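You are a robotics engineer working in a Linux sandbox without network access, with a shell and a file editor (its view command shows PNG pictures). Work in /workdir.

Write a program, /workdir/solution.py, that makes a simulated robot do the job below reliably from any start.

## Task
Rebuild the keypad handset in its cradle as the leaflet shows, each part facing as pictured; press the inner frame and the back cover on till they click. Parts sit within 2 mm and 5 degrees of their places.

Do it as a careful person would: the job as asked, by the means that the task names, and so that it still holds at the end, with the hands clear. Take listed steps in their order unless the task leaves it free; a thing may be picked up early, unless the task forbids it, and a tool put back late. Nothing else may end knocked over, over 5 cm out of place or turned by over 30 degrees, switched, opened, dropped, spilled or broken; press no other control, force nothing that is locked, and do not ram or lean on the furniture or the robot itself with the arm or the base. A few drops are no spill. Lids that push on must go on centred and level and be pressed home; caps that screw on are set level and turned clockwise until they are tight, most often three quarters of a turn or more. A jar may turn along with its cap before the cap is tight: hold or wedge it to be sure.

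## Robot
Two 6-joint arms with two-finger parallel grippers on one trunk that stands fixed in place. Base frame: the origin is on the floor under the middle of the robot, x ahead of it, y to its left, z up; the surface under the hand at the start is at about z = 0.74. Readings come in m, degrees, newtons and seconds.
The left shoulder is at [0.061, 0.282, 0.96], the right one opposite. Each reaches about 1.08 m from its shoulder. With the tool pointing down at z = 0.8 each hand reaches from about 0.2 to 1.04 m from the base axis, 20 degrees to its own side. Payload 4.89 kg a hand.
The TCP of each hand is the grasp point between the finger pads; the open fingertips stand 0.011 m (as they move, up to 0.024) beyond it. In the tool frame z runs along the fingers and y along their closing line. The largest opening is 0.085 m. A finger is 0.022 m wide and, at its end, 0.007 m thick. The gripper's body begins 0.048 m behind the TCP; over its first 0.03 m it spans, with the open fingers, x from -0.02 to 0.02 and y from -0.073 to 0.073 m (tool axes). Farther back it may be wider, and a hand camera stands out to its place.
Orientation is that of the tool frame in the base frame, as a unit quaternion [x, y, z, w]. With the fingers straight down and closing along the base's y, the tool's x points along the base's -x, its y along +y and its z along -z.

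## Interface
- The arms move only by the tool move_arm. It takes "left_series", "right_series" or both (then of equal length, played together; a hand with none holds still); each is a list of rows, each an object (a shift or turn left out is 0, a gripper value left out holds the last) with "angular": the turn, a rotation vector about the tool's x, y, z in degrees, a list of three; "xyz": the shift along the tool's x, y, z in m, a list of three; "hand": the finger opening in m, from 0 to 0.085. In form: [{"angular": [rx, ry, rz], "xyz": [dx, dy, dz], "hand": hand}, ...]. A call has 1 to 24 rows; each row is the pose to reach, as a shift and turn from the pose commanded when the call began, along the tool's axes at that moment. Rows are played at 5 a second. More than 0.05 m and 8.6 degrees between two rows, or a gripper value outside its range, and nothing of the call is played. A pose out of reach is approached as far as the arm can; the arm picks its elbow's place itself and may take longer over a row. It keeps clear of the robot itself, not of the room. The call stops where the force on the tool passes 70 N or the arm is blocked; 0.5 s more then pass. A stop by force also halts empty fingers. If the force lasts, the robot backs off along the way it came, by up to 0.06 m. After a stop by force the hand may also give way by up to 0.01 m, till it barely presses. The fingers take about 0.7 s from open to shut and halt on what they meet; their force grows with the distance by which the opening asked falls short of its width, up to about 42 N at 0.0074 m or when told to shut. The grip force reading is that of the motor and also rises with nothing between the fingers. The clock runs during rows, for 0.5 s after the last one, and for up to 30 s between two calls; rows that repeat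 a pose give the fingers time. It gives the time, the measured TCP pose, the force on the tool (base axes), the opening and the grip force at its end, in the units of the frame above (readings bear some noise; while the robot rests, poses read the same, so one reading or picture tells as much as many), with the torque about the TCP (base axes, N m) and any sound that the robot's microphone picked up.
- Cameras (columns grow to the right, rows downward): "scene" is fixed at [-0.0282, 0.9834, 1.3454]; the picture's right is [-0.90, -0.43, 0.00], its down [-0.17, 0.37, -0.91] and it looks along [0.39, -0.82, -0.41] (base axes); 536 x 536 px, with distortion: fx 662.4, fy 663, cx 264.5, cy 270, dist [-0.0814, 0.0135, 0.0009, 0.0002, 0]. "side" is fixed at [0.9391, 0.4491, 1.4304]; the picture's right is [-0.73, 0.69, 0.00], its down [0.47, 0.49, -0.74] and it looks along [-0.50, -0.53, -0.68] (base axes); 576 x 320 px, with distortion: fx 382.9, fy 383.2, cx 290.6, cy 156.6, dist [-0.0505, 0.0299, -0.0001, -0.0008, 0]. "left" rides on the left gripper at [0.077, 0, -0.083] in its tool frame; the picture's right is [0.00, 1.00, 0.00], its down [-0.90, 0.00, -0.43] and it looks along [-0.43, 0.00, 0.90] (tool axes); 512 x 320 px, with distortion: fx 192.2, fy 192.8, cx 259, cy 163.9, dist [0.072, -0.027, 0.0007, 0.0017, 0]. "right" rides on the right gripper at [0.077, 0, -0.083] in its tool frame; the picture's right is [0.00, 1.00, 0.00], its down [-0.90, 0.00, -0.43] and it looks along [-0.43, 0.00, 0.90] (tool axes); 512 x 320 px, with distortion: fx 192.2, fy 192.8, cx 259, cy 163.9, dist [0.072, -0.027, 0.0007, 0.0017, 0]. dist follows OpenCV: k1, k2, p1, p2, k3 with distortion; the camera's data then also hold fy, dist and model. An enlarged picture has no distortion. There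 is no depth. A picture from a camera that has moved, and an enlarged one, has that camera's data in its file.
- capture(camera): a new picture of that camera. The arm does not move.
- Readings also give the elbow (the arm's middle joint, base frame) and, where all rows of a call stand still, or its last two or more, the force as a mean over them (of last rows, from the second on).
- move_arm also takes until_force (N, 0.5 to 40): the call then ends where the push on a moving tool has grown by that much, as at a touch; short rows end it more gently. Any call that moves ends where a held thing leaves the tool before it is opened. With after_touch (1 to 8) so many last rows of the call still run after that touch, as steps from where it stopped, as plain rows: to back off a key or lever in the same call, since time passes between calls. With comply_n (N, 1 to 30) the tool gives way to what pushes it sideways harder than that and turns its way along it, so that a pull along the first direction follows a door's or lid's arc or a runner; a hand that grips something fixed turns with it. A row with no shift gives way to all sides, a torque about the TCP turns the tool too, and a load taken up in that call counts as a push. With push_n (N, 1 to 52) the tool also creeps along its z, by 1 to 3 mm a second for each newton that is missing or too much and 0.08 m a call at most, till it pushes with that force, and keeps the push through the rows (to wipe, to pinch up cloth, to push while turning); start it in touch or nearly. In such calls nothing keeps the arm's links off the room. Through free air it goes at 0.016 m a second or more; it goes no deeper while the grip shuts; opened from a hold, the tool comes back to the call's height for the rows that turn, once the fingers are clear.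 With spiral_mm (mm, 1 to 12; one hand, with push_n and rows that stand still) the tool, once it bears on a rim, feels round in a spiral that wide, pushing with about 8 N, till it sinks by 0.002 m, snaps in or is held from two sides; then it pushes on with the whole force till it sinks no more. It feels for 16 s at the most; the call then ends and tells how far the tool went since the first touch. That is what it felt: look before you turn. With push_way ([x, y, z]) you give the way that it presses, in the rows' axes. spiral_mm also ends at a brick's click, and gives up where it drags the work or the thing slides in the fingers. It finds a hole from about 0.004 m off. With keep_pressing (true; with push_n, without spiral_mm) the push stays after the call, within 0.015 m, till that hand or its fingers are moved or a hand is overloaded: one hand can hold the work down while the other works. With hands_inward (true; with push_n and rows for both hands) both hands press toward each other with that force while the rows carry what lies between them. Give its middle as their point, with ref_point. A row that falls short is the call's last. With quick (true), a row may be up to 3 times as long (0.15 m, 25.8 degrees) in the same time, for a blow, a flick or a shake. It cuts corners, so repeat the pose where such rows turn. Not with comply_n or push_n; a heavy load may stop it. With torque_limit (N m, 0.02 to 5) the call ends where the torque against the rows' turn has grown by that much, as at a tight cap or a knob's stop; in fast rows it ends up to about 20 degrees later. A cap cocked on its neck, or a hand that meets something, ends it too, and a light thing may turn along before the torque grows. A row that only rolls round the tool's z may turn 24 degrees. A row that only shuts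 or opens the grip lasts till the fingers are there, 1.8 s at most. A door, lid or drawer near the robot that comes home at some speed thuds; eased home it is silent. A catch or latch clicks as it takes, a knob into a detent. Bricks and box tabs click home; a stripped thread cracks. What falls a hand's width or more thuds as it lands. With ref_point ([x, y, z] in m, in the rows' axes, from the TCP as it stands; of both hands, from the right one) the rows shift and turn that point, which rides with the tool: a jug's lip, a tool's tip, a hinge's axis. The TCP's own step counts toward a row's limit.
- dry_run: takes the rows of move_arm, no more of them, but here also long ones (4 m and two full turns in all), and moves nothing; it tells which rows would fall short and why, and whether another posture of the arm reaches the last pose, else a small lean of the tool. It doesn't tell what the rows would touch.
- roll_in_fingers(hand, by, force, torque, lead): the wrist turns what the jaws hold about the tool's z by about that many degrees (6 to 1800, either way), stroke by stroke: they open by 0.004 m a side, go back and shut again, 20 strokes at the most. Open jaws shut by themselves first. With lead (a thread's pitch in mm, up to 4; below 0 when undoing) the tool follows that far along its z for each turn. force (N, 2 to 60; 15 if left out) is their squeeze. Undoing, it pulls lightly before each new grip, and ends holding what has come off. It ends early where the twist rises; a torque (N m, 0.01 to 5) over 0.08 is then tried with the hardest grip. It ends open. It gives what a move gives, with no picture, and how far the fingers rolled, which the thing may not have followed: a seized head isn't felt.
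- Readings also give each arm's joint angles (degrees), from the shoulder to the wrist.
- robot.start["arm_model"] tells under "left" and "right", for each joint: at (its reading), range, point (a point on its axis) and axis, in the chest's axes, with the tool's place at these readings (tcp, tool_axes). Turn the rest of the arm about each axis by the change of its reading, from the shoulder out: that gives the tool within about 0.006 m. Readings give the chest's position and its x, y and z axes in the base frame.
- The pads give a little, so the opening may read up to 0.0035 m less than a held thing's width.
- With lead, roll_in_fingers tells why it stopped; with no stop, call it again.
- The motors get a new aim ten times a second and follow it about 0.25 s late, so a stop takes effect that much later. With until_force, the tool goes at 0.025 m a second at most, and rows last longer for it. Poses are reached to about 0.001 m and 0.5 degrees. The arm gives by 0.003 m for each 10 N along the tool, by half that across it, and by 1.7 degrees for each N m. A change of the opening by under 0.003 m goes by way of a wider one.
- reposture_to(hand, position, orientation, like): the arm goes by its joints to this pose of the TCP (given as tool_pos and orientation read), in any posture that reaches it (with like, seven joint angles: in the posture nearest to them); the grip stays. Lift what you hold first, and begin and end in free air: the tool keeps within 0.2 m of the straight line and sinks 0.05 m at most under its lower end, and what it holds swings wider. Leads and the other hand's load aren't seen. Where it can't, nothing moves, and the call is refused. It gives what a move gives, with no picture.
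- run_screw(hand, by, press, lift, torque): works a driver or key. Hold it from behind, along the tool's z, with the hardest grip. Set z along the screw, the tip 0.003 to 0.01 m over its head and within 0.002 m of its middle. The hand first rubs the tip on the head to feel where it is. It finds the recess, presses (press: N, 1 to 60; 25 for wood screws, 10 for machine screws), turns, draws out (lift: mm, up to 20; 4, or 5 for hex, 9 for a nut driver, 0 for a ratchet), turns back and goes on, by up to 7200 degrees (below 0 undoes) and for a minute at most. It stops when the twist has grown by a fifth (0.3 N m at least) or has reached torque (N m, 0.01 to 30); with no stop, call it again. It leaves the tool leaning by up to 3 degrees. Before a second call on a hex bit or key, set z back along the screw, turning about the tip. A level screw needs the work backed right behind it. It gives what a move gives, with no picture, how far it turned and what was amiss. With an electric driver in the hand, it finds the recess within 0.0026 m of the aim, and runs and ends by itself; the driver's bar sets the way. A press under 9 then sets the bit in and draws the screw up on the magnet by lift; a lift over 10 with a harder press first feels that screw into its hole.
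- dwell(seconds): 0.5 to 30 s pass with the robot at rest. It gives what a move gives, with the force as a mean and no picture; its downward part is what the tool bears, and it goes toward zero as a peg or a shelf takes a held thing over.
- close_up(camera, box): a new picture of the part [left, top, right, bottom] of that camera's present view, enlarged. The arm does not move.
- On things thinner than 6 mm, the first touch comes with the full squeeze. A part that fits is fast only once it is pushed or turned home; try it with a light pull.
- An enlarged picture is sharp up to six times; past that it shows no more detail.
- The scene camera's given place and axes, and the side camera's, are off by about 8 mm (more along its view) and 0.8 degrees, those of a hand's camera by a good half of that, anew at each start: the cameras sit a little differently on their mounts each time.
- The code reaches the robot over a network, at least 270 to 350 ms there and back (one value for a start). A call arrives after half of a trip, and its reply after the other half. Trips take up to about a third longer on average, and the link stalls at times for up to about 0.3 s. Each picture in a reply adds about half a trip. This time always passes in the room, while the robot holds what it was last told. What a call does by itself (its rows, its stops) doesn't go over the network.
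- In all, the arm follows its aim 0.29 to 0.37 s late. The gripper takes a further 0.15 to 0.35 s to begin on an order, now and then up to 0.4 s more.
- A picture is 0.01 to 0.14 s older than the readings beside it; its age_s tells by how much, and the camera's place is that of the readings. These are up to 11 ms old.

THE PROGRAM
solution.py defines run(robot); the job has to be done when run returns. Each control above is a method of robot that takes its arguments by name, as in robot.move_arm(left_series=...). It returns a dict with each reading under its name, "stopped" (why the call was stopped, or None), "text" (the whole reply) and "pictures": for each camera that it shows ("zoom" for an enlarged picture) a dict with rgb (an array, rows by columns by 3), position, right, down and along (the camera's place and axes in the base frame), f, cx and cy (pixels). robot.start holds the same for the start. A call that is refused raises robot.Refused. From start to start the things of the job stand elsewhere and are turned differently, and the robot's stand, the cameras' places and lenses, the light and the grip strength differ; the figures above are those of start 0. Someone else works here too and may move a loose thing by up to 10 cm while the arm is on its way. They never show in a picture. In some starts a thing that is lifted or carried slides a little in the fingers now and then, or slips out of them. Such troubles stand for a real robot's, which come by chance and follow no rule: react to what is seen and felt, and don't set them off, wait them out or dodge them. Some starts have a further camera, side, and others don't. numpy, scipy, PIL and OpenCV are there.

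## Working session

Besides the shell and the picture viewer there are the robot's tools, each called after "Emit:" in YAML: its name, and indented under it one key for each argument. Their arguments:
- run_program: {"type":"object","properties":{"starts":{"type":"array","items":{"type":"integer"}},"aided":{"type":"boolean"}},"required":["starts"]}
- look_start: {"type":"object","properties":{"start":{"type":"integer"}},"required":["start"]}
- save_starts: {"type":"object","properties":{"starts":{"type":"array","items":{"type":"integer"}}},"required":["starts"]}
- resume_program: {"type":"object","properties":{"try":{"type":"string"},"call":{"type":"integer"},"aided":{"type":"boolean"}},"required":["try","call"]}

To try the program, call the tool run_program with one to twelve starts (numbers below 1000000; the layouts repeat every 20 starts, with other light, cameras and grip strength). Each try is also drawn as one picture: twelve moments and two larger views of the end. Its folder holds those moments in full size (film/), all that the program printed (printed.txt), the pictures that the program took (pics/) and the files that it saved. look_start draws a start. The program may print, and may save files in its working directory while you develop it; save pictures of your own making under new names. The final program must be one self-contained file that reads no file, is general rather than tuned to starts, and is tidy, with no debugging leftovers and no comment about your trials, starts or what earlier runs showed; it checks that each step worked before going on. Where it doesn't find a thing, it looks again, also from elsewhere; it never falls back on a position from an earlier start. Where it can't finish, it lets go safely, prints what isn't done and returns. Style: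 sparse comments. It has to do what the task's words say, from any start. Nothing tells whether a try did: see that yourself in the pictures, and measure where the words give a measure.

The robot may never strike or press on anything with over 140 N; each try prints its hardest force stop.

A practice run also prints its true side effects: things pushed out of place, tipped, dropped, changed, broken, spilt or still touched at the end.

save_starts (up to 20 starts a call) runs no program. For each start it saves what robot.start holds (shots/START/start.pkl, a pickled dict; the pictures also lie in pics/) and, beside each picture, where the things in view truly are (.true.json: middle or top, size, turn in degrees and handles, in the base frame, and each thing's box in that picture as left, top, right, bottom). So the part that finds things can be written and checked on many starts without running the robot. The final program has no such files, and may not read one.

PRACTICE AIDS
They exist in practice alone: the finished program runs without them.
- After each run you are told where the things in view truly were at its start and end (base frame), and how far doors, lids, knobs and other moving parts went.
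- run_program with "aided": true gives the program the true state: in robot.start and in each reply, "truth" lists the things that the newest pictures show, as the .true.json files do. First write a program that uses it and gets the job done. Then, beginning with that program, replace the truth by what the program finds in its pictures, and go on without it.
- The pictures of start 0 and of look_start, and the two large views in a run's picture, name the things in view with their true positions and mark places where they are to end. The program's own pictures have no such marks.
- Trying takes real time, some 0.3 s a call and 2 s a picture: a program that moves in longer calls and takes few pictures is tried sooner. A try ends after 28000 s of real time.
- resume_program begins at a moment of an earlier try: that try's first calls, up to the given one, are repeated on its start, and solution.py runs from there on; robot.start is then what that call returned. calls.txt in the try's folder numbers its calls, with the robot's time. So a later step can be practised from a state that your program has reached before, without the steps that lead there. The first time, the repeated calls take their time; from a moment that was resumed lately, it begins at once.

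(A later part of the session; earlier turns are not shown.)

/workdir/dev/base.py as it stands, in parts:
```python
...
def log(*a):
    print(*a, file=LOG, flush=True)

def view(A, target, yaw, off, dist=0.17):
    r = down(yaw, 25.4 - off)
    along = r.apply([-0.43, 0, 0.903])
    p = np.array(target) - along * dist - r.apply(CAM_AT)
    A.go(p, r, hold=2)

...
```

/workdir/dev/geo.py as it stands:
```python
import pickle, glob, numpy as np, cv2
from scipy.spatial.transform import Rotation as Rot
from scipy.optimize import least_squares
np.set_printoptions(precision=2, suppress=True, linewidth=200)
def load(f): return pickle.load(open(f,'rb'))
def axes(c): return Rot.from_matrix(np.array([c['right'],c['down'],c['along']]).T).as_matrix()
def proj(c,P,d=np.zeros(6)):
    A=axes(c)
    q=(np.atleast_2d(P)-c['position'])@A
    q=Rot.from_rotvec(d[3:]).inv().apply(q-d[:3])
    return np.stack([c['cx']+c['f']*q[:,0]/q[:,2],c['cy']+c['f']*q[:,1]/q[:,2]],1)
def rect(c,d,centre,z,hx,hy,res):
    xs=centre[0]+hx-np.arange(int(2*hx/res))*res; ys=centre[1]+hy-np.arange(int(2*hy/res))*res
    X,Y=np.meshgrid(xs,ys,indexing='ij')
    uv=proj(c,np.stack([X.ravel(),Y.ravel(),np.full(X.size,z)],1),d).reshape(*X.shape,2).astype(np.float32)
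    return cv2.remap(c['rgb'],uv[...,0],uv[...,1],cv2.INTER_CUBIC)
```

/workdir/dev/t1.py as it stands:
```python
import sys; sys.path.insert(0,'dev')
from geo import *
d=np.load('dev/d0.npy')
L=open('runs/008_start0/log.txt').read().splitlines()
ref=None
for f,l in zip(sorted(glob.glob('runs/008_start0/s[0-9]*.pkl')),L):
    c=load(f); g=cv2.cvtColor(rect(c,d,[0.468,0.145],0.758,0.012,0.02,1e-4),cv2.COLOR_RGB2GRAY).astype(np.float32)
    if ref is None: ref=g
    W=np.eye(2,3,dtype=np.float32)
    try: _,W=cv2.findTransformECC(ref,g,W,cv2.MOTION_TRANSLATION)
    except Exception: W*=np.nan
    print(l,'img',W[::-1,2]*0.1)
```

```bash
cd /workdir; sed -i 's/006_start0/008_start0/g' dev/t1.py; python3 dev/t1.py; tail -9 runs/008_start0/log.txt
```

```text
arrive     4.5 read [ 2.1 -1.2  0.9] cam [ 1.16 -1.19  0.66] rot [-0.05  0.03 -0.08] img [-0. -0.]
ax0 0.2    6.2 read [ 2.2 -0.9  1.2] cam [ 1.06 -1.1   0.76] rot [-0.06  0.03 -0.08] img [-0.04 -0.01]
ax0 0.2    8.0 read [ 2.  -0.9  1.2] cam [ 0.86 -1.1   0.76] rot [-0.06  0.03 -0.08] img [-0.03 -0.  ]
ax0 0.5    9.7 read [ 2.9 -1.4  1. ] cam [ 1.58 -1.77  0.98] rot [-0.05  0.02 -0.07] img [-0.07  0.15]
ax0 1      11.4 read [ 2.7 -0.9  1.1] cam [ 1.34 -1.66  0.85] rot [-0.05  0.04 -0.07] img [0.17 0.46]
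ax0 -0.2   13.2 read [ 2.9 -1.   1.1] cam [ 1.55 -1.66  0.85] rot [-0.05  0.03 -0.07] img [0.17 0.45]
ax0 -0.5   14.9 read [ 2.5 -1.5  1.2] cam [ 1.37 -1.79  0.97] rot [-0.06  0.02 -0.08] img [-0.15  0.16]
ax0 -1     16.6 read [ 2.1 -0.9  1.4] cam [ 0.95 -1.26  0.96] rot [-0.04  0.03 -0.07] img [0.01 0.08]
ax0 5      18.4 read [ 2.6 -0.6  1.1] cam [ 1.54 -0.76  0.75] rot [-0.04  0.04 -0.07] img [-0.57 -0.07]
ax0 -5     20.1 read [ 2.8 -0.6  1.2] cam [ 1.47 -1.39  0.87] rot [-0.06  0.02 -0.08] img [0.12 0.25]
ax1 0.2    21.8 read [ 2.8 -1.   1.2] cam [ 1.46 -1.59  0.86] rot [-0.06  0.03 -0.08] img [0.11 0.28]
ax1 0.2    23.6 read [ 2.8 -1.2  1.3] cam [ 1.46 -1.79  0.86] rot [-0.06  0.03 -0.08] img [0.13 0.28]
ax1 0.5    25.3 read [ 2.3 -0.8  1.3] cam [ 1.16 -1.34  0.86] rot [-0.05  0.03 -0.06] img [0.02 0.21]
ax1 1      27.0 read [ 2.7 -0.4  1.4] cam [ 1.65 -1.15  0.96] rot [-0.05  0.03 -0.06] img [-0.06  0.3 ]
ax1 -0.2   28.8 read [ 2.7 -0.3  1.4] cam [ 1.65 -0.94  0.95] rot [-0.04  0.03 -0.06] img [-0.07  0.28]
ax1 -0.5   30.5 read [ 2.4 -1.3  1.4] cam [ 1.46 -1.86  0.86] rot [-0.05  0.03 -0.07] img [-0.21  0.24]
ax1 -1     32.2 read [ 2.8 -1.3  1.3] cam [ 1.64 -1.68  1.05] rot [-0.05  0.04 -0.08] img [-0.06  0.18]
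ax1 5      33.9 read [ 2.9 -1.2  1.5] cam [ 1.67 -1.74  0.97] rot [-0.04  0.02 -0.06] img [0.03 0.07]
ax1 -5     35.6 read [ 2.6 -1.2  1.2] cam [ 1.43 -1.57  0.94] rot [-0.05  0.05 -0.07] img [0.11 0.23]
ax2 0.2    37.4 read [ 2.7 -1.1  1. ] cam [ 1.43 -1.58  0.74] rot [-0.06  0.05 -0.07] img [0.11 0.29]
ax2 0.2    39.1 read [ 2.7 -1.1  0.8] cam [ 1.43 -1.58  0.54] rot [-0.06  0.05 -0.07] img [0.13 0.3 ]
ax2 0.5    40.8 read [ 2.6 -1.3  1.4] cam [ 1.46 -1.47  1.26] rot [-0.05  0.03 -0.07] img [-0.    0.18]
ax2 1      42.6 read [ 2.6 -1.   1.2] cam [ 1.48 -1.56  1.08] rot [-0.04  0.01 -0.08] img [0.04 0.24]
ax2 -0.2   44.3 read [ 2.6 -1.   1.3] cam [ 1.47 -1.55  1.17] rot [-0.03  0.02 -0.07] img [0.04 0.23]
ax2 -0.5   46.0 read [ 2.7 -1.   1.2] cam [ 1.73 -1.66  0.84] rot [-0.05  0.05 -0.07] img [-0.25  0.36]
ax2 -1     47.8 read [ 2.7 -1.2  1.1] cam [ 1.66 -1.56  0.76] rot [-0.05  0.03 -0.07] img [-0.19  0.24]
ax2 5      49.5 read [ 2.9 -1.1  1.6] cam [ 1.57 -1.47  1.07] rot [-0.05  0.02 -0.07] img [-0.09  0.16]
ax2 -5     51.2 read [ 2.6 -1.   1.3] cam [ 1.44 -1.47  0.95] rot [-0.04  0.04 -0.08] img [0.03 0.13]
up         53.8 read [ 2.6 -1.1  1.3] cam [ 1.44 -1.45  0.85] rot [-0.06  0.04 -0.05] img [-0.34 -0.33]
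down       57.5 read [ 2.9 -1.3  0.7] cam [ 1.75 -1.68  0.45] rot [-0.05  0.03 -0.08] img [-0.    0.15]
up         60.0 read [ 2.8 -1.4  0.9] cam [ 1.76 -1.77  1.26] rot [-0.05  0.03 -0.07] img [-0.55 -0.49]
down       63.8 read [ 2.7 -0.6  1. ] cam [ 1.74 -1.    0.55] rot [-0.06  0.04 -0.09] img [-0.12  0.22]
hand       66.3 read [ 2.8 -0.6  1.1] cam [ 1.75 -1.01  0.66] rot [-0.06  0.03 -0.09] img [-0.13  0.2 ]
hand       68.4 read [ 2.8 -0.6  1.1] cam [ 1.75 -1.    0.56] rot [-0.06  0.03 -0.09] img [-0.1  0.2]
0.0 0.0002 [424.1 289.4 772. ] [424.  289.4 771.9] [-1.   1.   2.6] [424.1 289.4 771.9] [-1.2  0.1  8.7] 79.8
0.008 0.008 [420.5 290.1 772.3] [420.5 290.1 772.3] [-1.1  0.2  3.2] [420.5 290.1 772.3] [-2.2  0.3  8.4] 89.1
0.015 0.0148 [419.  290.2 771.9] [419.  290.2 771.9] [-2.1  0.6  2.2] [419.  290.2 771.9] [-1.5  0.4  9.2] 98.5
0.025 0.0249 [420.2 290.7 771.9] [420.3 290.7 771.8] [-0.8  0.4  2.5] [420.3 290.7 771.8] [-2.1  1.1  9.3] 107.9
0.036 0.036 [420.2 289.3 771. ] [420.2 289.4 770.9] [-0.7  0.2  2.9] [420.2 289.3 770.8] [-1.9  0.3  9.6] 117.3
0.044 0.0445 [420.4 290.4 769.9] [420.4 290.4 769.9] [-0.3  0.   2.5] [420.4 290.3 769.8] [-1.7  0.8  8.5] 126.9
0.05 0.0507 [419.9 290.  769.1] [419.9 290.  769.1] [0.1 0.6 2.9] [420.  289.9 769. ] [-2.2  0.9  9.4] 136.8
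0.06 0.0605 [419.8 289.6 766.9] [419.7 289.6 766.8] [-0.9  0.9  2.5] [419.7 289.4 766.6] [-2.2  0.5  9.5] 147.0
0.07 0.0708 [420.  290.4 764.4] [420.  290.4 764.3] [-0.6  0.5  2.9] [420.  290.1 764. ] [-2.   0.   8.8] 157.5
```

```bash
cd /workdir; cat >> dev/cal0.py <<'EOF'
def rr(x): return np.array([[x[9],17,0],[x[9],-17,0],[x[10],15,0],[x[10],-15,0]])/1000+C+np.array([0,x[7],x[8]])/1000
def res2(x):
    return np.concatenate([(proj(c,rr(x)[k],x[:6]/1000)[0]-uv)/c['f']*170 for f,c,k,uv in obs])
r=least_squares(res2,np.r_[np.zeros(9),49,-51],loss='soft_l1',f_scale=0.1)
print('RES',r.x,np.std(res2(r.x)))
np.save('dev/d0.npy',r.x[:6]/1000)
EOF
python3 dev/cal0.py | grep RES
cat >> dev/geo.py <<'EOF'
def grid(im,hx,hy,res,step=5):
    im=im.copy(); k=1e-3/res
    for v in range(-int(hx*1000),int(hx*1000)+1):
        r=int(round((hx*1000-v)*k)); n=14 if v%step==0 else 5
        cv2.line(im,(0,r),(n,r),(255,255,0),1)
        if v%step==0: cv2.putText(im,str(v),(15,r+4),0,0.4,(255,255,0),1)
    for v in range(-int(hy*1000),int(hy*1000)+1):
        r=int(round((hy*1000-v)*k)); n=14 if v%step==0 else 5
        cv2.line(im,(r,0),(r,n),(255,255,0),1)
        if v%step==0: cv2.putText(im,str(v),(r-8,26),0,0.4,(255,255,0),1)
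    return im
EOF
cat > dev/t2.py <<'EOF'
import sys; sys.path.insert(0,'dev')
from geo import *
from PIL import Image
d=np.load('dev/d0.npy')
out=[]
for k,C,z in (('shell',[0.513,0.05],0.7640),('board',[0.513,0.295],0.756),('frame',[0.513,-0.045],0.756)):
    a,b=[rect(load(f'runs/005_start0/{k}_-90_0_{i}.pkl'),d,C,z,0.064,0.030,1e-4) for i in (1,0)]
    a[640:]=b[640:]
    out.append(grid(a,0.064,0.030,1e-4))
Image.fromarray(np.hstack(out)).save('pics/a.png')
EOF
python3 dev/t2.py
```

```text
RES [  1.37  -1.29   9.65  -5.89   5.48   4.31 -57.5   -0.4   -0.47  47.58 -52.49] 0.10003537793378975
```

View /workdir/pics/a.png

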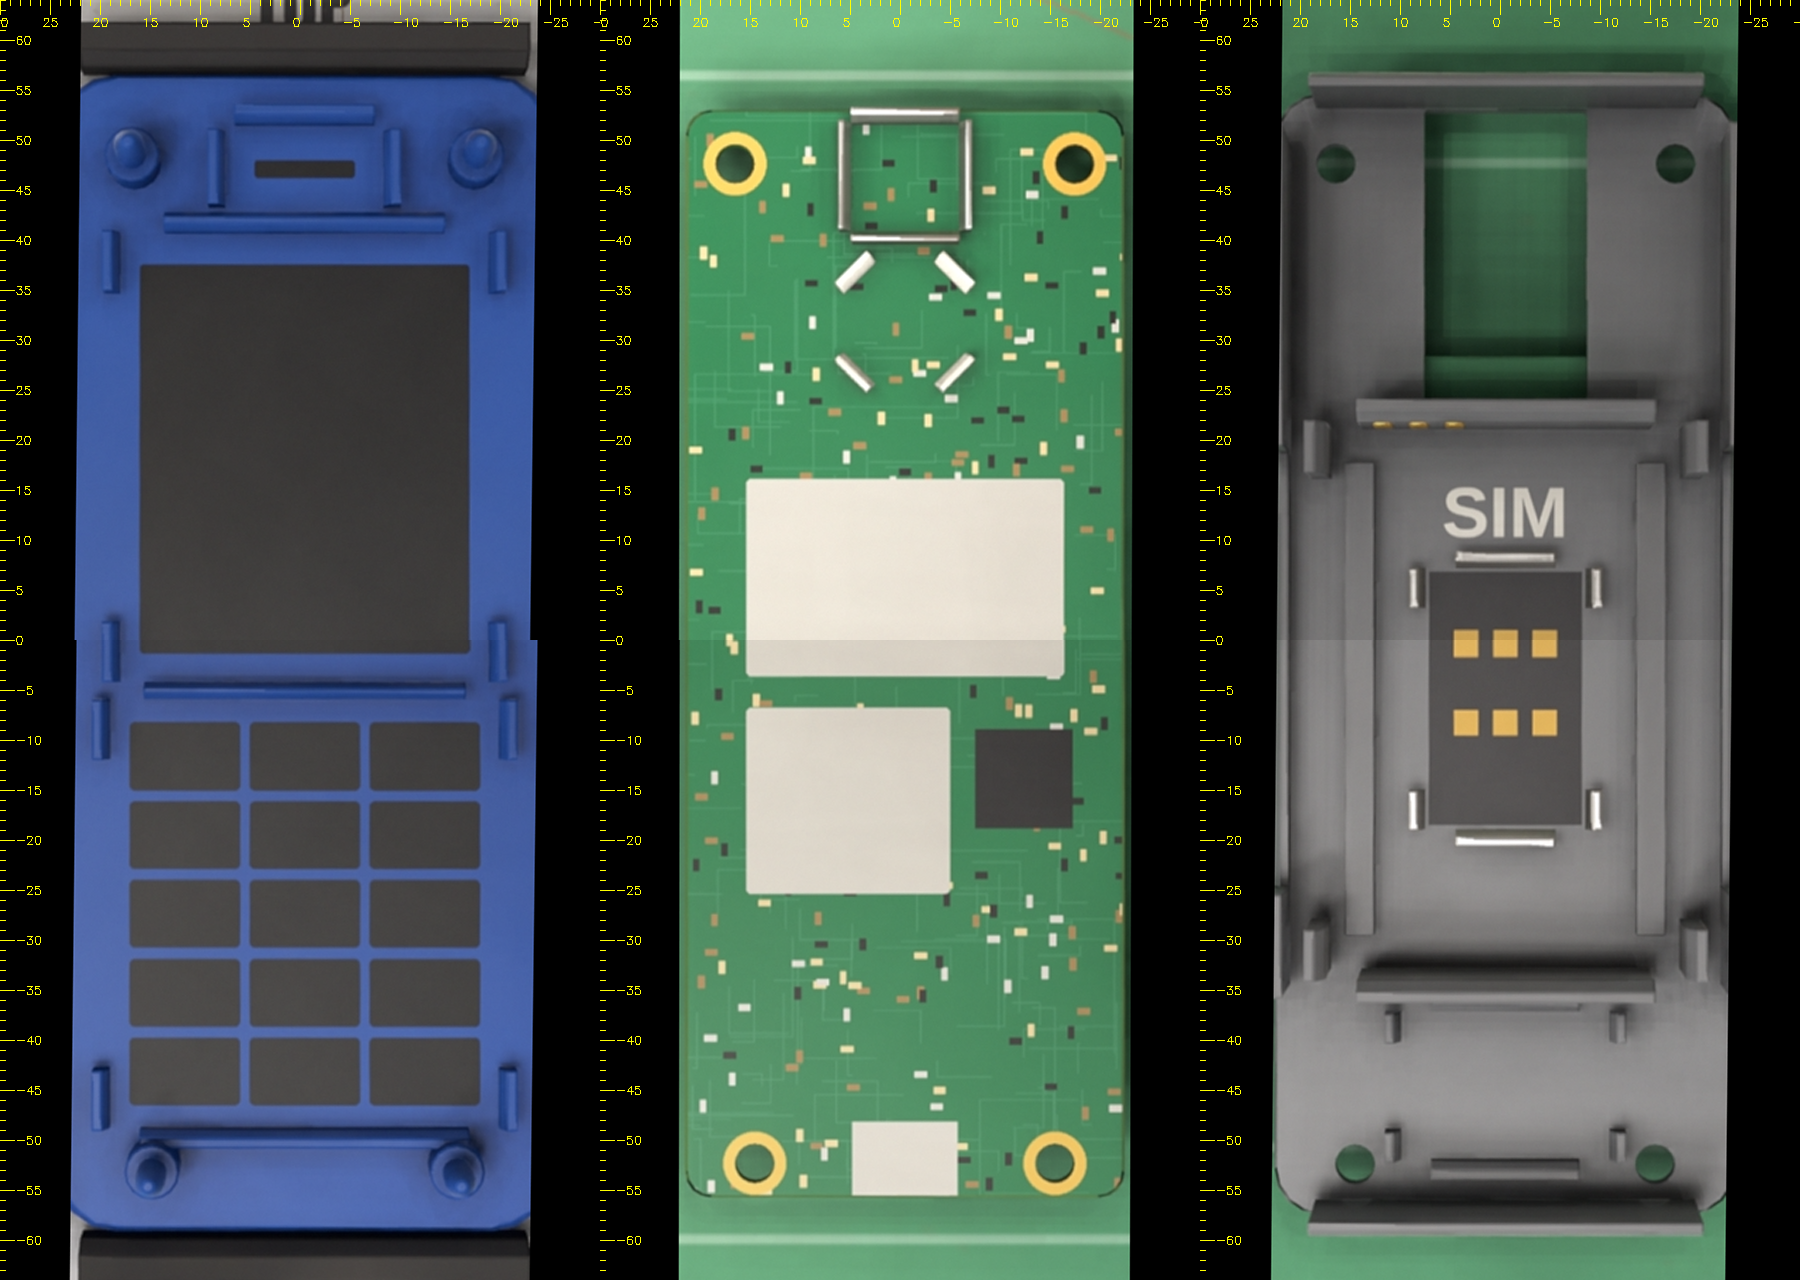

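```bash
cd /workdir; cat > dev/t3.py <<'EOF'
import sys; sys.path.insert(0,'dev')
from geo import *
from PIL import Image
d=np.load('dev/d0.npy')
B=np.array([-0.00145,-0.00045,0])
def vert(f,C,y,x0,x1,z0,z1,res=0.05,tag=''):
    c=load('runs/005_start0/'+f+'.pkl')
    xs=np.arange(x1,x0,-res); zs=np.arange(z1,z0,-res)
    Z,X=np.meshgrid(zs,xs,indexing='ij')
    P=np.stack([X.ravel(),np.full(X.size,y),Z.ravel()],1)/1000+[C[0],C[1],0]+B
    uv=proj(c,P,d).reshape(*X.shape,2).astype(np.float32)
    im=cv2.remap(c['rgb'],uv[...,0],uv[...,1],cv2.INTER_CUBIC)
    im=(255*(im/255.)**0.7).astype(np.uint8)
    for z in range(int(z0)+1,int(z1)):
        r=int(round((z1-z)/res))
        for x in range(0,im.shape[1],40): cv2.line(im,(x,r),(x+3,r),(255,255,0),1)
        cv2.putText(im,str(z),(0,r+4),0,0.35,(255,0,0),1)
    for x in range(int(x0)+1,int(x1)):
        r=int(round((x1-x)/res)); cv2.line(im,(r,0),(r,6),(255,255,0),1)
        if x%5==0: cv2.putText(im,str(x),(r-8,18),0,0.4,(255,0,0),1)
    cv2.putText(im,f'{f} y={y}',(40,im.shape[0]-5),0,0.5,(255,0,0),1)
    return im
S=[0.513,0.05];Bd=[0.513,0.295];F=[0.513,-0.045]
rows=[[vert('shell_-90_55_1',S,20.1,30,60,760,773),vert('shell_-90_55_1',S,17,30,60,760,773),vert('shell_-90_55_1',S,14,30,60,760,773)],
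[vert('shell_-90_55_1',S,9.6,30,60,760,773),vert('board_-90_55_1',Bd,6.7,28,58,751,764),vert('board_-90_55_1',Bd,22,28,58,751,764)],
[vert('frame_-90_55_1',F,23,12,42,752,765),vert('frame_-90_55_1',F,15,5,35,752,765),vert('frame_-90_55_1',F,9.6,-12,18,752,765)],
[vert('frame_-90_55_0',F,23,-45,-15,752,765),vert('frame_-90_55_0',F,12.1,-60,-30,752,765),vert('frame_-90_55_0',F,19.5,-60,-30,752,765)],
[vert('camera',[0.513,0.215],5,-15,15,751,764),vert('motor',[0.438,0.215],6,-15,15,751,764),vert('earpiece',[0.588,0.215],7.5,-15,15,751,764)],
[vert('loudspeaker',[0.593,-0.12],10,-15,15,751,764),vert('card',[0.528,-0.12],7.5,-15,15,751,764),vert('display',[0.563,0.145],18,-3,27,751,764)]]
Image.fromarray(np.vstack([np.hstack(r) for r in rows])).save('pics/a.png')
EOF
python3 dev/t3.py
```

```text
(no output)
```

View /workdir/pics/a.png

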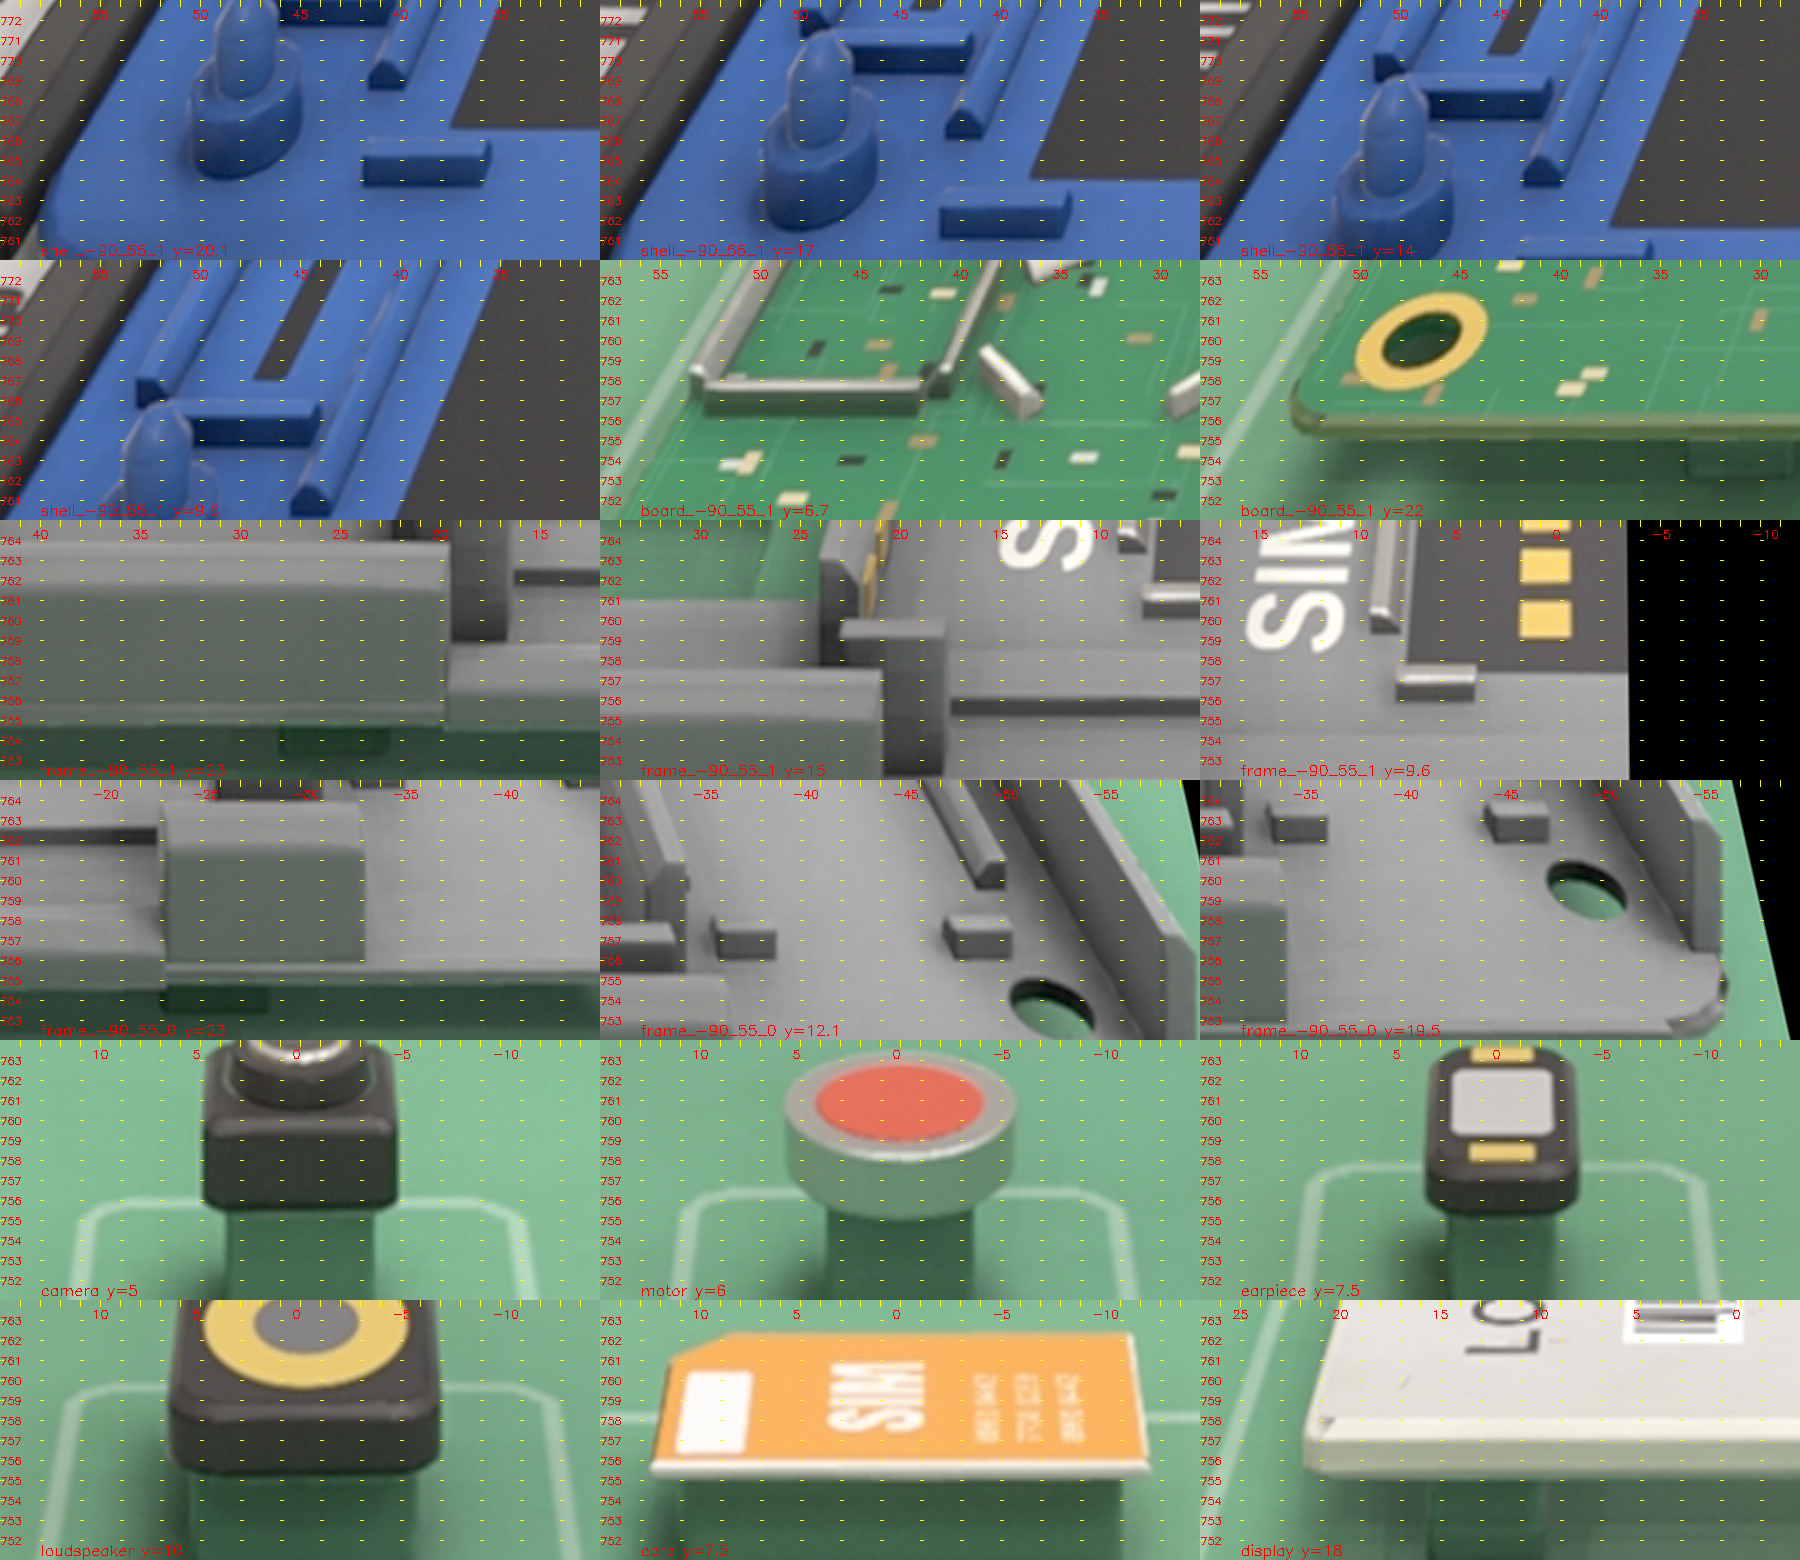

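```bash
cd /workdir; cat > dev/vision.py <<'EOF'
"""Rebuilds the keypad handset in its cradle. Lengths are in mm, angles in degrees."""
import cv2
import numpy as np
from scipy.ndimage import gaussian_filter1d
from scipy.optimize import least_squares
from scipy.spatial.transform import Rotation


# ---------------------------------------------------------------- geometry

class Pose:
    def __init__(self, p=(0, 0, 0), R=np.eye(3)):
        self.p, self.R = np.array(p, float), np.array(R, float)

    def __mul__(self, other):
        return Pose(self.R @ other.p + self.p, self.R @ other.R)

    def __call__(self, points):
        return np.asarray(points, float) @ self.R.T + self.p

    def inv(self):
        return Pose(-self.R.T @ self.p, self.R.T)

    def moved(self, x=0.0, y=0.0, z=0.0):
        return Pose(self.p + (x, y, z), self.R)

    @property
    def yaw(self):
        return np.degrees(np.arctan2(self.R[1, 0] - self.R[0, 1], self.R[0, 0] + self.R[1, 1]))

    @property
    def tilt(self):
        return np.degrees(np.arccos(np.clip(self.R[2, 2], -1, 1)))

    @property
    def turn(self):
        return Rotation.from_matrix(self.R).as_rotvec(degrees=True)


def pose(x=0.0, y=0.0, z=0.0, rx=0.0, ry=0.0, rz=0.0):
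    return Pose((x, y, z), Rotation.from_rotvec((rx, ry, rz), degrees=True).as_matrix())


def wrap(angle, period=360.0):
    return (angle + period / 2) % period - period / 2


def norm(v):
    return float(np.linalg.norm(v))


# ---------------------------------------------------------------- the parts
# A part's frame has x toward the handset's top, y to the left, and z up from its underside.

MAT, BLUE, DARK, GOLD = (95, 160, 115), (62, 98, 185), (58, 58, 58), (240, 195, 100)
WHITE, ORANGE, RED, GREY = (235, 232, 220), (235, 145, 60), (228, 85, 72), (130, 130, 130)


def box(x, y, lx, ly, corner=0.0):
    a, b = lx / 2, ly / 2
    ring = [(a, b - corner), (a - corner, b), (corner - a, b), (-a, b - corner)]
    return np.array(ring + [(-u, -v) for u, v in ring]) + (x, y)


def oval(x, y, rx, ry=None):
    t = np.linspace(0, 2 * np.pi, 48, endpoint=False)
    return np.stack([x + rx * np.cos(t), y + (ry or rx) * np.sin(t)], 1)


class Part:
    """Coloured patches (outline, height, colour, sharp); the first is the part's own outline."""

    def __init__(self, name, size, patches, period=360, rim=None):
        self.name, self.size, self.patches, self.period = name, np.array(size, float), patches, period
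        self.face = patches[0][1]
        self.radius = norm(self.size[:2]) / 2
        self.rim = rim
        self._sample_edges()

    def paint(self, scale, yaw=0.0, margin=2.0):
        turn = pose(rz=yaw).R[:2, :2]
        half = np.ceil((np.abs(self.patches[0][0] @ turn.T).max(0) + margin) * scale).astype(int)
        rows, cols = 2 * half + 1
        fine = 4
        image = np.full((rows * fine, cols * fine, 3), MAT, np.uint8)
        mask = np.zeros(image.shape[:2], np.uint8)
        for outline, _, colour, _ in self.patches:
            corners = (outline @ turn.T * scale + half + 0.5) * fine - 0.5
            corners = [np.round(corners[:, ::-1] * 16).astype(np.int32)]
            cv2.fillPoly(image, corners, colour, shift=4)
            cv2.fillPoly(mask, corners, 255, shift=4)
        shrink = lambda a: cv2.resize(a, (cols, rows), interpolation=cv2.INTER_AREA).astype(np.float32)
        return shrink(image), shrink(mask) / 255, half

    def _sample_edges(self):
        image, _, half = self.paint(8)
        colour_at = lambda q: image[tuple(np.round(q * 8 + half).astype(int).T)]
        found = []
        for index, (outline, z, _, sharp) in enumerate(self.patches):
            if not sharp:
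                continue
            closed = np.vstack([outline, outline[:1]])
            way = np.r_[0, np.cumsum(np.linalg.norm(np.diff(closed, axis=0), axis=1))]
            at = lambda s: np.stack([np.interp(s % way[-1], way, closed[:, k]) for k in (0, 1)], 1)
            s = np.arange(0.1, way[-1], np.clip(way[-1] / 50, 0.5, 2.0))
            q, before, after = at(s), at(s - 0.35), at(s + 0.35)
            tangent = (after - before) / np.linalg.norm(after - before, axis=1)[:, None]
            normal = tangent[:, ::-1] * (1, -1)
            step = colour_at(q - 0.35 * normal) - colour_at(q + 0.35 * normal)
            keep = (np.linalg.norm(before + after - 2 * q, axis=1) < 0.15) & (np.linalg.norm(step, axis=1) > 30)
            found.append(np.c_[q, np.full(len(q), z), normal, np.zeros(len(q)), step, np.full(len(q), index)][keep])
        found = np.vstack(found)
        self.points, self.normals, self.steps, self.owner = found[:, :3], found[:, 3:6], found[:, 6:9], found[:, 9]

    def edges_from(self, eye):
        """Edge points as seen from eye: a side wall shows its foot if it faces the eye, else its top."""
        points = self.points.copy()
        if self.rim:
            own = self.owner == 0
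            facing = np.einsum('ij,ij->i', eye - points, self.normals) > 0
            points[own, 2] = np.where(facing[own], *self.rim)
        return points


SHELL = Part('front shell', (116, 50, 9), [
    (box(0, 0, 116, 50, 3), 2.0, BLUE, False), (box(19.55, 0, 38.8, 32.9, 0.2), 2.0, DARK, True),
    (box(48.5, 0, 1.8, 10), 2.0, DARK, False)] + [
    (box(-10.1 - 7.9 * i, y, 6.8, 11, 0.3), 2.0, DARK, True) for i in range(5) for y in (-12, 0, 12)])
EARPIECE = Part('earpiece', (8, 15, 2.6), [
    (box(0, 0, 8, 15, 1.3), 2.6, DARK, False), (box(0, 0, 5.2, 7.6, 0.4), 2.6, (195, 195, 192), True)] + [
    (box(0, y, 3.3, 1.65), 2.6, GOLD, True) for y in (-5.8, 5.8)], period=180)
DISPLAY = Part('display', (44, 36, 2.8), [
    (box(0, 0, 44, 36, 0.5), 2.8, (208, 206, 200), True), (box(-15.5, 0, 11.9, 22), 2.8, ORANGE, True),
    (box(-12.55, 0, 2.7, 17.1), 2.8, (230, 190, 100), False), (box(3, 0, 6.4, 18.2), 2.8, (250, 250, 248), True),
    (box(3.2, 0, 4.6, 15.6), 2.8, (150, 150, 148), False), (box(12.5, 0, 4, 20.5), 2.8, (155, 154, 150), False)],
    rim=(0.3, 2.4))
KEYPAD = Part('keypad', (42, 38, 2.8), [
    (box(0, 0, 42, 38, 1.5), 2.8, WHITE, False), (box(15.1, 13, 5.9, 8.4, 0.5), 2.8, (80, 175, 100), True),
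    (box(15.1, -13, 5.9, 8.4, 0.5), 2.8, RED, True), (oval(15.2, 0, 5.1, 6.5), 2.8, GREY, False),
    (oval(15.2, 0, 4.4, 5.8), 2.8, WHITE, True)] + [
    (oval(5.2 - 7.27 * i, y, 1.15), 2.8, (115, 115, 115), True) for i in range(4) for y in (-12, 0, 12)])
PINS = [(49, 17), (49, -17), (-51, 15), (-51, -15)]
BOARD = Part('main board', (108.4, 44, 1.2), [
    (box(0.15, 0, 108.4, 44, 1.5), 1.2, (62, 135, 82), False), (box(7.7, 0, 19.7, 31.7, 0.3), 1.2, WHITE, True),
    (box(-14.6, 5.65, 18.6, 20.3, 0.3), 1.2, WHITE, True), (box(-12.4, -11.95, 9.9, 9.7), 1.2, DARK, True),
    (box(-50.35, 0, 7.4, 10.6), 1.2, WHITE, True)] + [
    (oval(x, y, 3.15), 1.2, GOLD, True) for x, y in PINS] + [
    (oval(x, y, 1.9), 1.2, (45, 85, 60), False) for x, y in PINS])
MOTOR = Part('vibration motor', (12, 12, 3.2), [
    (oval(0, 0, 6), 3.2, (205, 205, 200), False), (oval(0, 0, 4.45), 3.2, RED, True)], period=0)
CAMERA = Part('camera', (10, 10, 6.7), [
    (box(0, 0, 10, 10, 0.5), 4.7, (45, 45, 45), True), (oval(0, 0, 2.65), 6.6, (140, 135, 130), True),
    (oval(0, 0, 2.0), 6.6, (35, 35, 35), False)], period=90, rim=(0.2, 4.4))
FRAME = Part('inner frame', (112, 46, 8), [
    (box(0, 0, 112, 46, 2.5), 1.0, GREY, False), (box(39.8, 0, 28.8, 16.2), 1.0, (55, 115, 75), False),
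    (box(-4.35, 0, 25.2, 15.3), 1.0, (68, 68, 70), True), (box(14.2, 0, 4.8, 12), 1.0, (175, 175, 170), False)] + [
    (box(x, y, 2.6, 2.5), 1.0, GOLD, True) for x in (1.1, -6.8) for y in (-3.95, 0, 3.95)] + [
    (oval(x, y, 1.9), 1.0, (50, 95, 65), True) for x, y in PINS])
SPEAKER = Part('loudspeaker', (14, 20, 3.6), [
    (box(0, 0, 14, 20, 1.5), 3.6, DARK, False), (oval(0, 0, 5.36, 7.65), 3.6, (220, 178, 85), True),
    (oval(0, 0, 2.8, 4.0), 3.6, (110, 110, 110), True)], period=180)
SIM = Part('SIM card', (25, 15, 0.8), [
    (np.array([(12.5, -4.5), (12.5, 7.5), (-12.5, 7.5), (-12.5, -7.5), (9.5, -7.5)]), 0.8, (250, 155, 65), True),
    (box(9.6, 2.05, 3.4, 8.9, 0.2), 0.8, (250, 248, 245), True), (box(1.2, 0.1, 5, 7.6), 0.8, (252, 215, 180), False)])
BATTERY = Part('battery', (53, 34, 5), [
    (box(0, 0, 53, 34, 0.8), 5.0, DARK, False), (box(-2.3, 0, 47.4, 32.6, 0.4), 5.0, (220, 182, 50), True)] + [
    (box(24.05, y, 2.5, 2.5, 0.2), 5.0, GOLD, True) for y in (12.2, 8.65, 5.1)] + [
    (box(17, -10.4, 5.6, 2.2), 5.0, DARK, True)])
COVER = Part('back cover', (116, 50, 14), [
    (box(0, 0, 116, 50, 3.5), 14.0, BLUE, True), (oval(47.7, 0, 5.2), 14.3, (190, 190, 190), True),
    (oval(47.7, 0, 4.0), 14.3, (30, 40, 45), False), (box(0, 0, 4, 24), 14.0, (120, 145, 205), False)],
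    rim=(0.0, 13.2))


# ---------------------------------------------------------------- seeing

class View:
    """A picture, the pose of the camera that took it, and its lens."""

    def __init__(self, picture, eye):
        self.rgb, self.eye = picture['rgb'].astype(np.float32), eye
        self.f = np.array([picture['f'], picture.get('fy', picture['f'])])
        self.centre = np.array([picture['cx'], picture['cy']])
        self.dist = picture.get('dist')

    def project(self, points, eye=None):
        q = (eye or self.eye).inv()(points)
        uv = q[..., :2] / np.maximum(q[..., 2:], 1.0)
        if self.dist is not None:
            k1, k2, p1, p2, k3 = self.dist
            x, y = uv[..., 0], uv[..., 1]
            r2 = np.minimum(x * x + y * y, 3.0)
            k = 1 + r2 * (k1 + r2 * (k2 + r2 * k3))
            uv = np.stack([x * k + 2 * p1 * x * y + p2 * (r2 + 2 * x * x),
                           y * k + 2 * p2 * x * y + p1 * (r2 + 2 * y * y)], -1)
        return uv * self.f + self.centre

    def sample(self, points):
        uv = self.project(points).astype(np.float32)
        rows, cols = self.rgb.shape[:2]
        inside = (uv[..., 0] > 0) & (uv[..., 0] < cols - 1) & (uv[..., 1] > 0) & (uv[..., 1] < rows - 1)
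        return cv2.remap(self.rgb, uv[..., 0], uv[..., 1], cv2.INTER_LINEAR, borderMode=cv2.BORDER_REPLICATE), inside

    def plan(self, plane, half, scale):
        """The picture laid onto a plane; rows run along its x and columns along its y."""
        u, v = (np.arange(-round(h * scale), round(h * scale) + 1) / scale for h in half)
        u, v = np.meshgrid(u, v, indexing='ij')
        return self.sample(plane(np.stack([u, v, 0 * u], -1)))


def find_edges(part, place, view, reach):
    """For each edge point in view, the nearest strong step of the right colours across it."""
    points = part.edges_from(place.inv()(view.eye.p))
    tangents = np.cross((0, 0, 1), part.normals)
    pixel = norm(view.eye.p - place.p) / view.f[0]
    gap = max(0.05, pixel / 3)
    blur = max(0.1, 0.8 * pixel)
    across = np.arange(-round((reach + 2 * blur) / gap), round((reach + 2 * blur) / gap) + 1) * gap
    profile, seen = 0.0, True
    for along in (-0.2, 0.0, 0.2):
        line = (points + along * tangents)[:, None] + across[:, None] * part.normals[:, None]
        colours, inside = view.sample(place(line))
        profile, seen = profile + colours / 3, seen & inside[:, len(across) // 2]
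    signal = np.einsum('ijk,ik->ij', profile, part.steps) / (part.steps ** 2).sum(1)[:, None]
    slope = -gaussian_filter1d(signal, blur / gap, axis=1, order=1, mode='nearest') * 3.5 * blur / gap
    peaks = (slope[:, 1:-1] >= slope[:, :-2]) & (slope[:, 1:-1] > slope[:, 2:]) & (np.abs(across[1:-1]) <= reach)
    merit = np.where(peaks, np.minimum(slope[:, 1:-1], 0.9) * (1 - 0.4 * (across[1:-1] / reach) ** 2), 0)
    best, rows = merit.argmax(1) + 1, np.arange(len(points))
    a, b, c = slope[rows, best - 1], slope[rows, best], slope[rows, best + 1]
    offset = across[best] + gap * np.clip((a - c) / np.minimum(2 * (a - 2 * b + c), -1e-9), -1, 1)
    hit = seen & (merit.max(1) > 0.18)
    at = points + offset[:, None] * part.normals
    uv = view.project(place(at))
    run = view.project(place(at + 0.1 * tangents)) - uv
    normal = run[:, ::-1] * (1, -1) / np.linalg.norm(run, axis=1)[:, None] * pixel
    return points[hit], uv[hit], normal[hit], seen, hit, offset


def misfit(view, edges, place, eye=None):
    points, uv, normal = edges[:3]
    return np.einsum('ij,ij->i', view.project(place(points), eye) - uv, normal)


LEVEL = (30, 30, 0.001, 0.001, 0.001, 30)
FLAT = (30, 30, 10, 0.001, 0.001, 30)
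FREE = (30, 30, 10, 10, 10, 30)


def fit(part, guess, views, freedom=LEVEL, reach=2.0):
    """Refines a pose on the part's edges. Gives it with the share of the edges in view that agree."""
    freedom = np.array(freedom, float)
    if not part.period:
        freedom[5] = 0.001
    x = np.zeros(6)
    for span in (reach, reach / 2, 0.6, 0.4):
        edges = [find_edges(part, guess * pose(*x), view, span) for view in views]
        if sum(len(e[0]) for e in edges) < 8:
            return guess, 0.0

        def errors(y):
            place = guess * pose(*y)
            off = np.concatenate([misfit(v, e, place) for v, e in zip(views, edges)]) / (span / 4)
            return np.r_[off / (1 + off ** 2) ** 0.35, 2 * y / freedom]

        x = least_squares(errors, x, x_scale=np.minimum(freedom, 1), max_nfev=20).x
    place = guess * pose(*x)
    agree = [(np.abs(misfit(v, e, place)) < 0.25).sum() / max(e[3].sum(), 0.3 * len(part.points))
             for v, e in zip(views, edges)]
    return place, float(np.mean(agree))


def match(part, view, plane, half, yaws=None, count=1, scale=None):
    """The best places of the part's face in a plane, as (likeness, pose), by template search."""
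    scale = scale or float(np.clip(24 / part.radius, 0.6, 2.5))
    if yaws is None:
        yaws = np.arange(0, part.period or 1, np.clip(200 / part.radius, 4, 15))
    sharp = max(1, round(view.f[0] / norm(view.eye.p - plane.p) / scale))
    rows, cols = (2 * round((h + part.radius + 3) * scale) + 1 for h in half)
    image, _ = view.plan(plane, ((rows * sharp - 1) / 2 / sharp / scale, (cols * sharp - 1) / 2 / sharp / scale),
                         scale * sharp)
    image = cv2.resize(image, (cols, rows), interpolation=cv2.INTER_AREA)
    image = tones(image)
    best, angle = np.full((rows, cols), -1.0), np.zeros((rows, cols))
    for yaw in yaws:
        template, mask, (r, c) = part.paint(scale, yaw)
        template = tones(cv2.GaussianBlur(template, (0, 0), 0.6))
        weight = np.maximum(mask, 0.35 * cv2.dilate(mask, np.ones((3, 3)), iterations=max(1, round(1.5 * scale))))
        score = np.full((rows, cols), -1.0)
        score[r:rows - r, c:cols - c] = likeness(image, template, weight)
        angle[score > best] = yaw
        best = np.maximum(best, score)
    found = []
    for _ in range(count):
        r, c = np.unravel_index(best.argmax(), best.shape)
        where = plane * pose((r - rows // 2) / scale, (c - cols // 2) / scale, -part.face, rz=angle[r, c])
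        found.append((float(best[r, c]), where))
        cv2.circle(best, (int(c), int(r)), round(part.size[:2].min() * scale * 0.7), -1.0, -1)
    return found


def tones(rgb):
    """Log brightness and two colour differences, which light and shade change little."""
    r, g, b = np.moveaxis(np.log(rgb + 25), -1, 0)
    return np.stack([(r + g + b) / 4, r - g, b - g], -1).astype(np.float32)


def likeness(image, template, weight):
    """1 for a perfect match. A change of brightness or colour cast over the whole patch costs little."""
    total = weight.sum()
    slide = lambda a, b: cv2.matchTemplate(np.ascontiguousarray(a), np.ascontiguousarray(b), cv2.TM_CCORR) / total
    mean = (template * weight[..., None]).sum((0, 1)) / total
    centred = template - mean
    spread = ((centred ** 2).sum(-1) * weight).sum() / total
    means = np.stack([slide(image[..., k], weight) for k in range(3)], -1)
    variance = slide((image ** 2).sum(-1), weight) - (means ** 2).sum(-1)
    error = variance + spread - 2 * slide(image, centred * weight[..., None])
    error += ((means - mean) ** 2 * (0.25, 0.6, 0.6)).sum(-1)
    return 1 - error / (variance + spread + 0.01)
EOF
cat > dev/t4.py <<'EOF'
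import sys,time; sys.path.insert(0,'dev')
from vision import *
import pickle,glob
np.set_printoptions(precision=2, suppress=True, linewidth=200)
d=np.load('dev/d0.npy')
def V(f):
    c=pickle.load(open(f,'rb'))
    given=Pose(c['position']*1000+[1.2,0.4,0],Rotation.from_matrix(np.array([c['right'],c['down'],c['along']]).T).as_matrix())
    v=View(c,given*pose(*d[:3]*1000,*np.degrees(d[3:]))); v.given=given
    return v
for part,k,p in ((SHELL,'shell',(513,50,762)),(BOARD,'board',(513,295,755)),(FRAME,'frame',(513,-45,755))):
    vs=[V(f) for f in sorted(glob.glob(f'runs/005_start0/{k}_*.pkl'))]
    t=time.time(); P,s=fit(part,pose(*p),vs,FREE); print(k,P.p,P.turn,s,len(part.points),time.time()-t)
    t=time.time(); m=match(part,vs[2],pose(p[0]+5,p[1]+3,p[2]+part.face),(20,20),count=2); print([(round(a,2),b.p,b.yaw) for a,b in m],time.time()-t)
    for v in vs:
        Q,s=fit(part,P,[v]); print('   ',Q.p-P.p,round(Q.yaw,2),round(s,2))
for part,k,p in ((EARPIECE,'earpiece',(588,215,755)),(CAMERA,'camera',(513,215,755)),(MOTOR,'motor',(438,215,755)),(DISPLAY,'display',(563,145,755)),(KEYPAD,'keypad',(463,145,755)),(SIM,'card',(528,-120,755)),(SPEAKER,'loudspeaker',(593,-120,755)),(BATTERY,'battery',(443,-120,755))):
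    v=V(f'runs/005_start0/{k}.pkl')
    P,s=fit(part,pose(*p),[v]); print(k,P.p-p,P.turn,s,len(part.points))
EOF
python3 dev/t4.py
```

```text
shell [512.66  49.99 761.68] [-0.04  0.14 -0.02] 0.8016101284877156 760 0.6897220611572266
[(0.8, array([513.  ,  49.67, 762.  ]), np.float64(0.0)), (0.09, array([543.  ,  31.33, 762.  ]), np.float64(116.00000000000001))] 0.7047145366668701
    [ 0.05 -0.04 -0.  ] -0.01 1.0
    [ 0.12  0.   -0.  ] -0.02 0.31
    [ 0.03  0.08 -0.  ] -0.02 1.0
    [-0.15  0.02  0.  ] -0.09 1.0
    [-0.09  0.    0.  ] -0.08 0.31
    [-0.08  0.12  0.  ] -0.1 1.0
    [-0.03  0.06  0.  ] 0.03 1.0
    [ 0.02 -0.07  0.  ] -0.06 0.99
    [-0.01 -0.1   0.  ] -0.03 0.5
    [ 0.03 -0.2   0.  ] -0.14 0.9
    [ 0.01  0.03 -0.  ] -0.03 1.0
board [512.7  295.01 754.89] [-0.    0.04 -0.02] 0.9368516106235547 349 0.40677690505981445
[(0.86, array([513.  , 294.67, 755.  ]), np.float64(0.0)), (0.24, array([488.  , 311.33, 755.  ]), np.float64(-91.99999999999999))] 0.6044390201568604
    [ 0.09 -0.01 -0.  ] 0.03 1.0
    [ 0.12 -0.05 -0.  ] 0.0 0.99
    [ 0.1   0.07 -0.  ] -0.03 1.0
    [-0.14 -0.06  0.  ] 0.06 1.0
    [ 0.02 -0.01  0.  ] -0.03 0.98
    [-0.11  0.    0.  ] 0.06 0.99
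    [-0.01 -0.01  0.  ] -0.02 0.99
    [-0.15  0.02  0.  ] -0.03 1.0
    [-0.35 -0.04  0.  ] -0.11 1.0
    [-0.29 -0.17  0.  ] -0.15 0.87
    [ 0.01  0.08 -0.  ] -0.04 1.0
frame [512.73 -45.07 754.85] [ 0.14  0.05 -0.05] 0.7754913550753305 240 0.32122349739074707
[(0.67, array([513.  , -45.33, 755.  ]), np.float64(0.0)), (0.22, array([489.67, -23.67, 755.  ]), np.float64(132.0))] 0.654547929763794
    [ 0.01 -0.01 -0.  ] -0.01 1.0
    [ 0.13 -0.04 -0.  ] -0.01 0.99
    [0.03 0.06 0.  ] -0.01 0.97
    [-0.31  0.01  0.  ] -0.06 0.96
    [-0.33  0.01  0.  ] 0.1 0.78
    [-0.33  0.1   0.  ] -0.06 0.82
    [-0.13  0.02  0.  ] -0.04 0.94
    [ 0.06 -0.03 -0.  ] -0.03 0.77
    [ 0.01 -0.03 -0.  ] -0.08 0.92
    [-0.1  -0.12 -0.  ] -0.13 0.68
    [0.23 0.1  0.  ] -0.02 0.96
earpiece [-0.35 -0.09 -0.  ] [ 0.   -0.   -0.06] 1.0 77
camera [-0.25 -0.83 -0.  ] [-0.   -0.   -0.95] 0.6951219512195121 82
motor [-0.24  0.04 -0.  ] [0. 0. 0.] 1.0 50
display [-0.28 -0.32 -0.  ] [ 0.    0.   -0.11] 0.9942528735632183 174
keypad [-0.26 -0.13 -0.  ] [ 0.    0.   -0.03] 1.0 318
card [-0.24 -0.06  0.  ] [-0.   -0.   -0.62] 0.946236559139785 93
loudspeaker [-0.45 -0.15  0.  ] [-0.   -0.   -0.46] 1.0 93
battery [-0.24 -0.53 -0.  ] [-0.   -0.   -0.22] 1.0 150
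```

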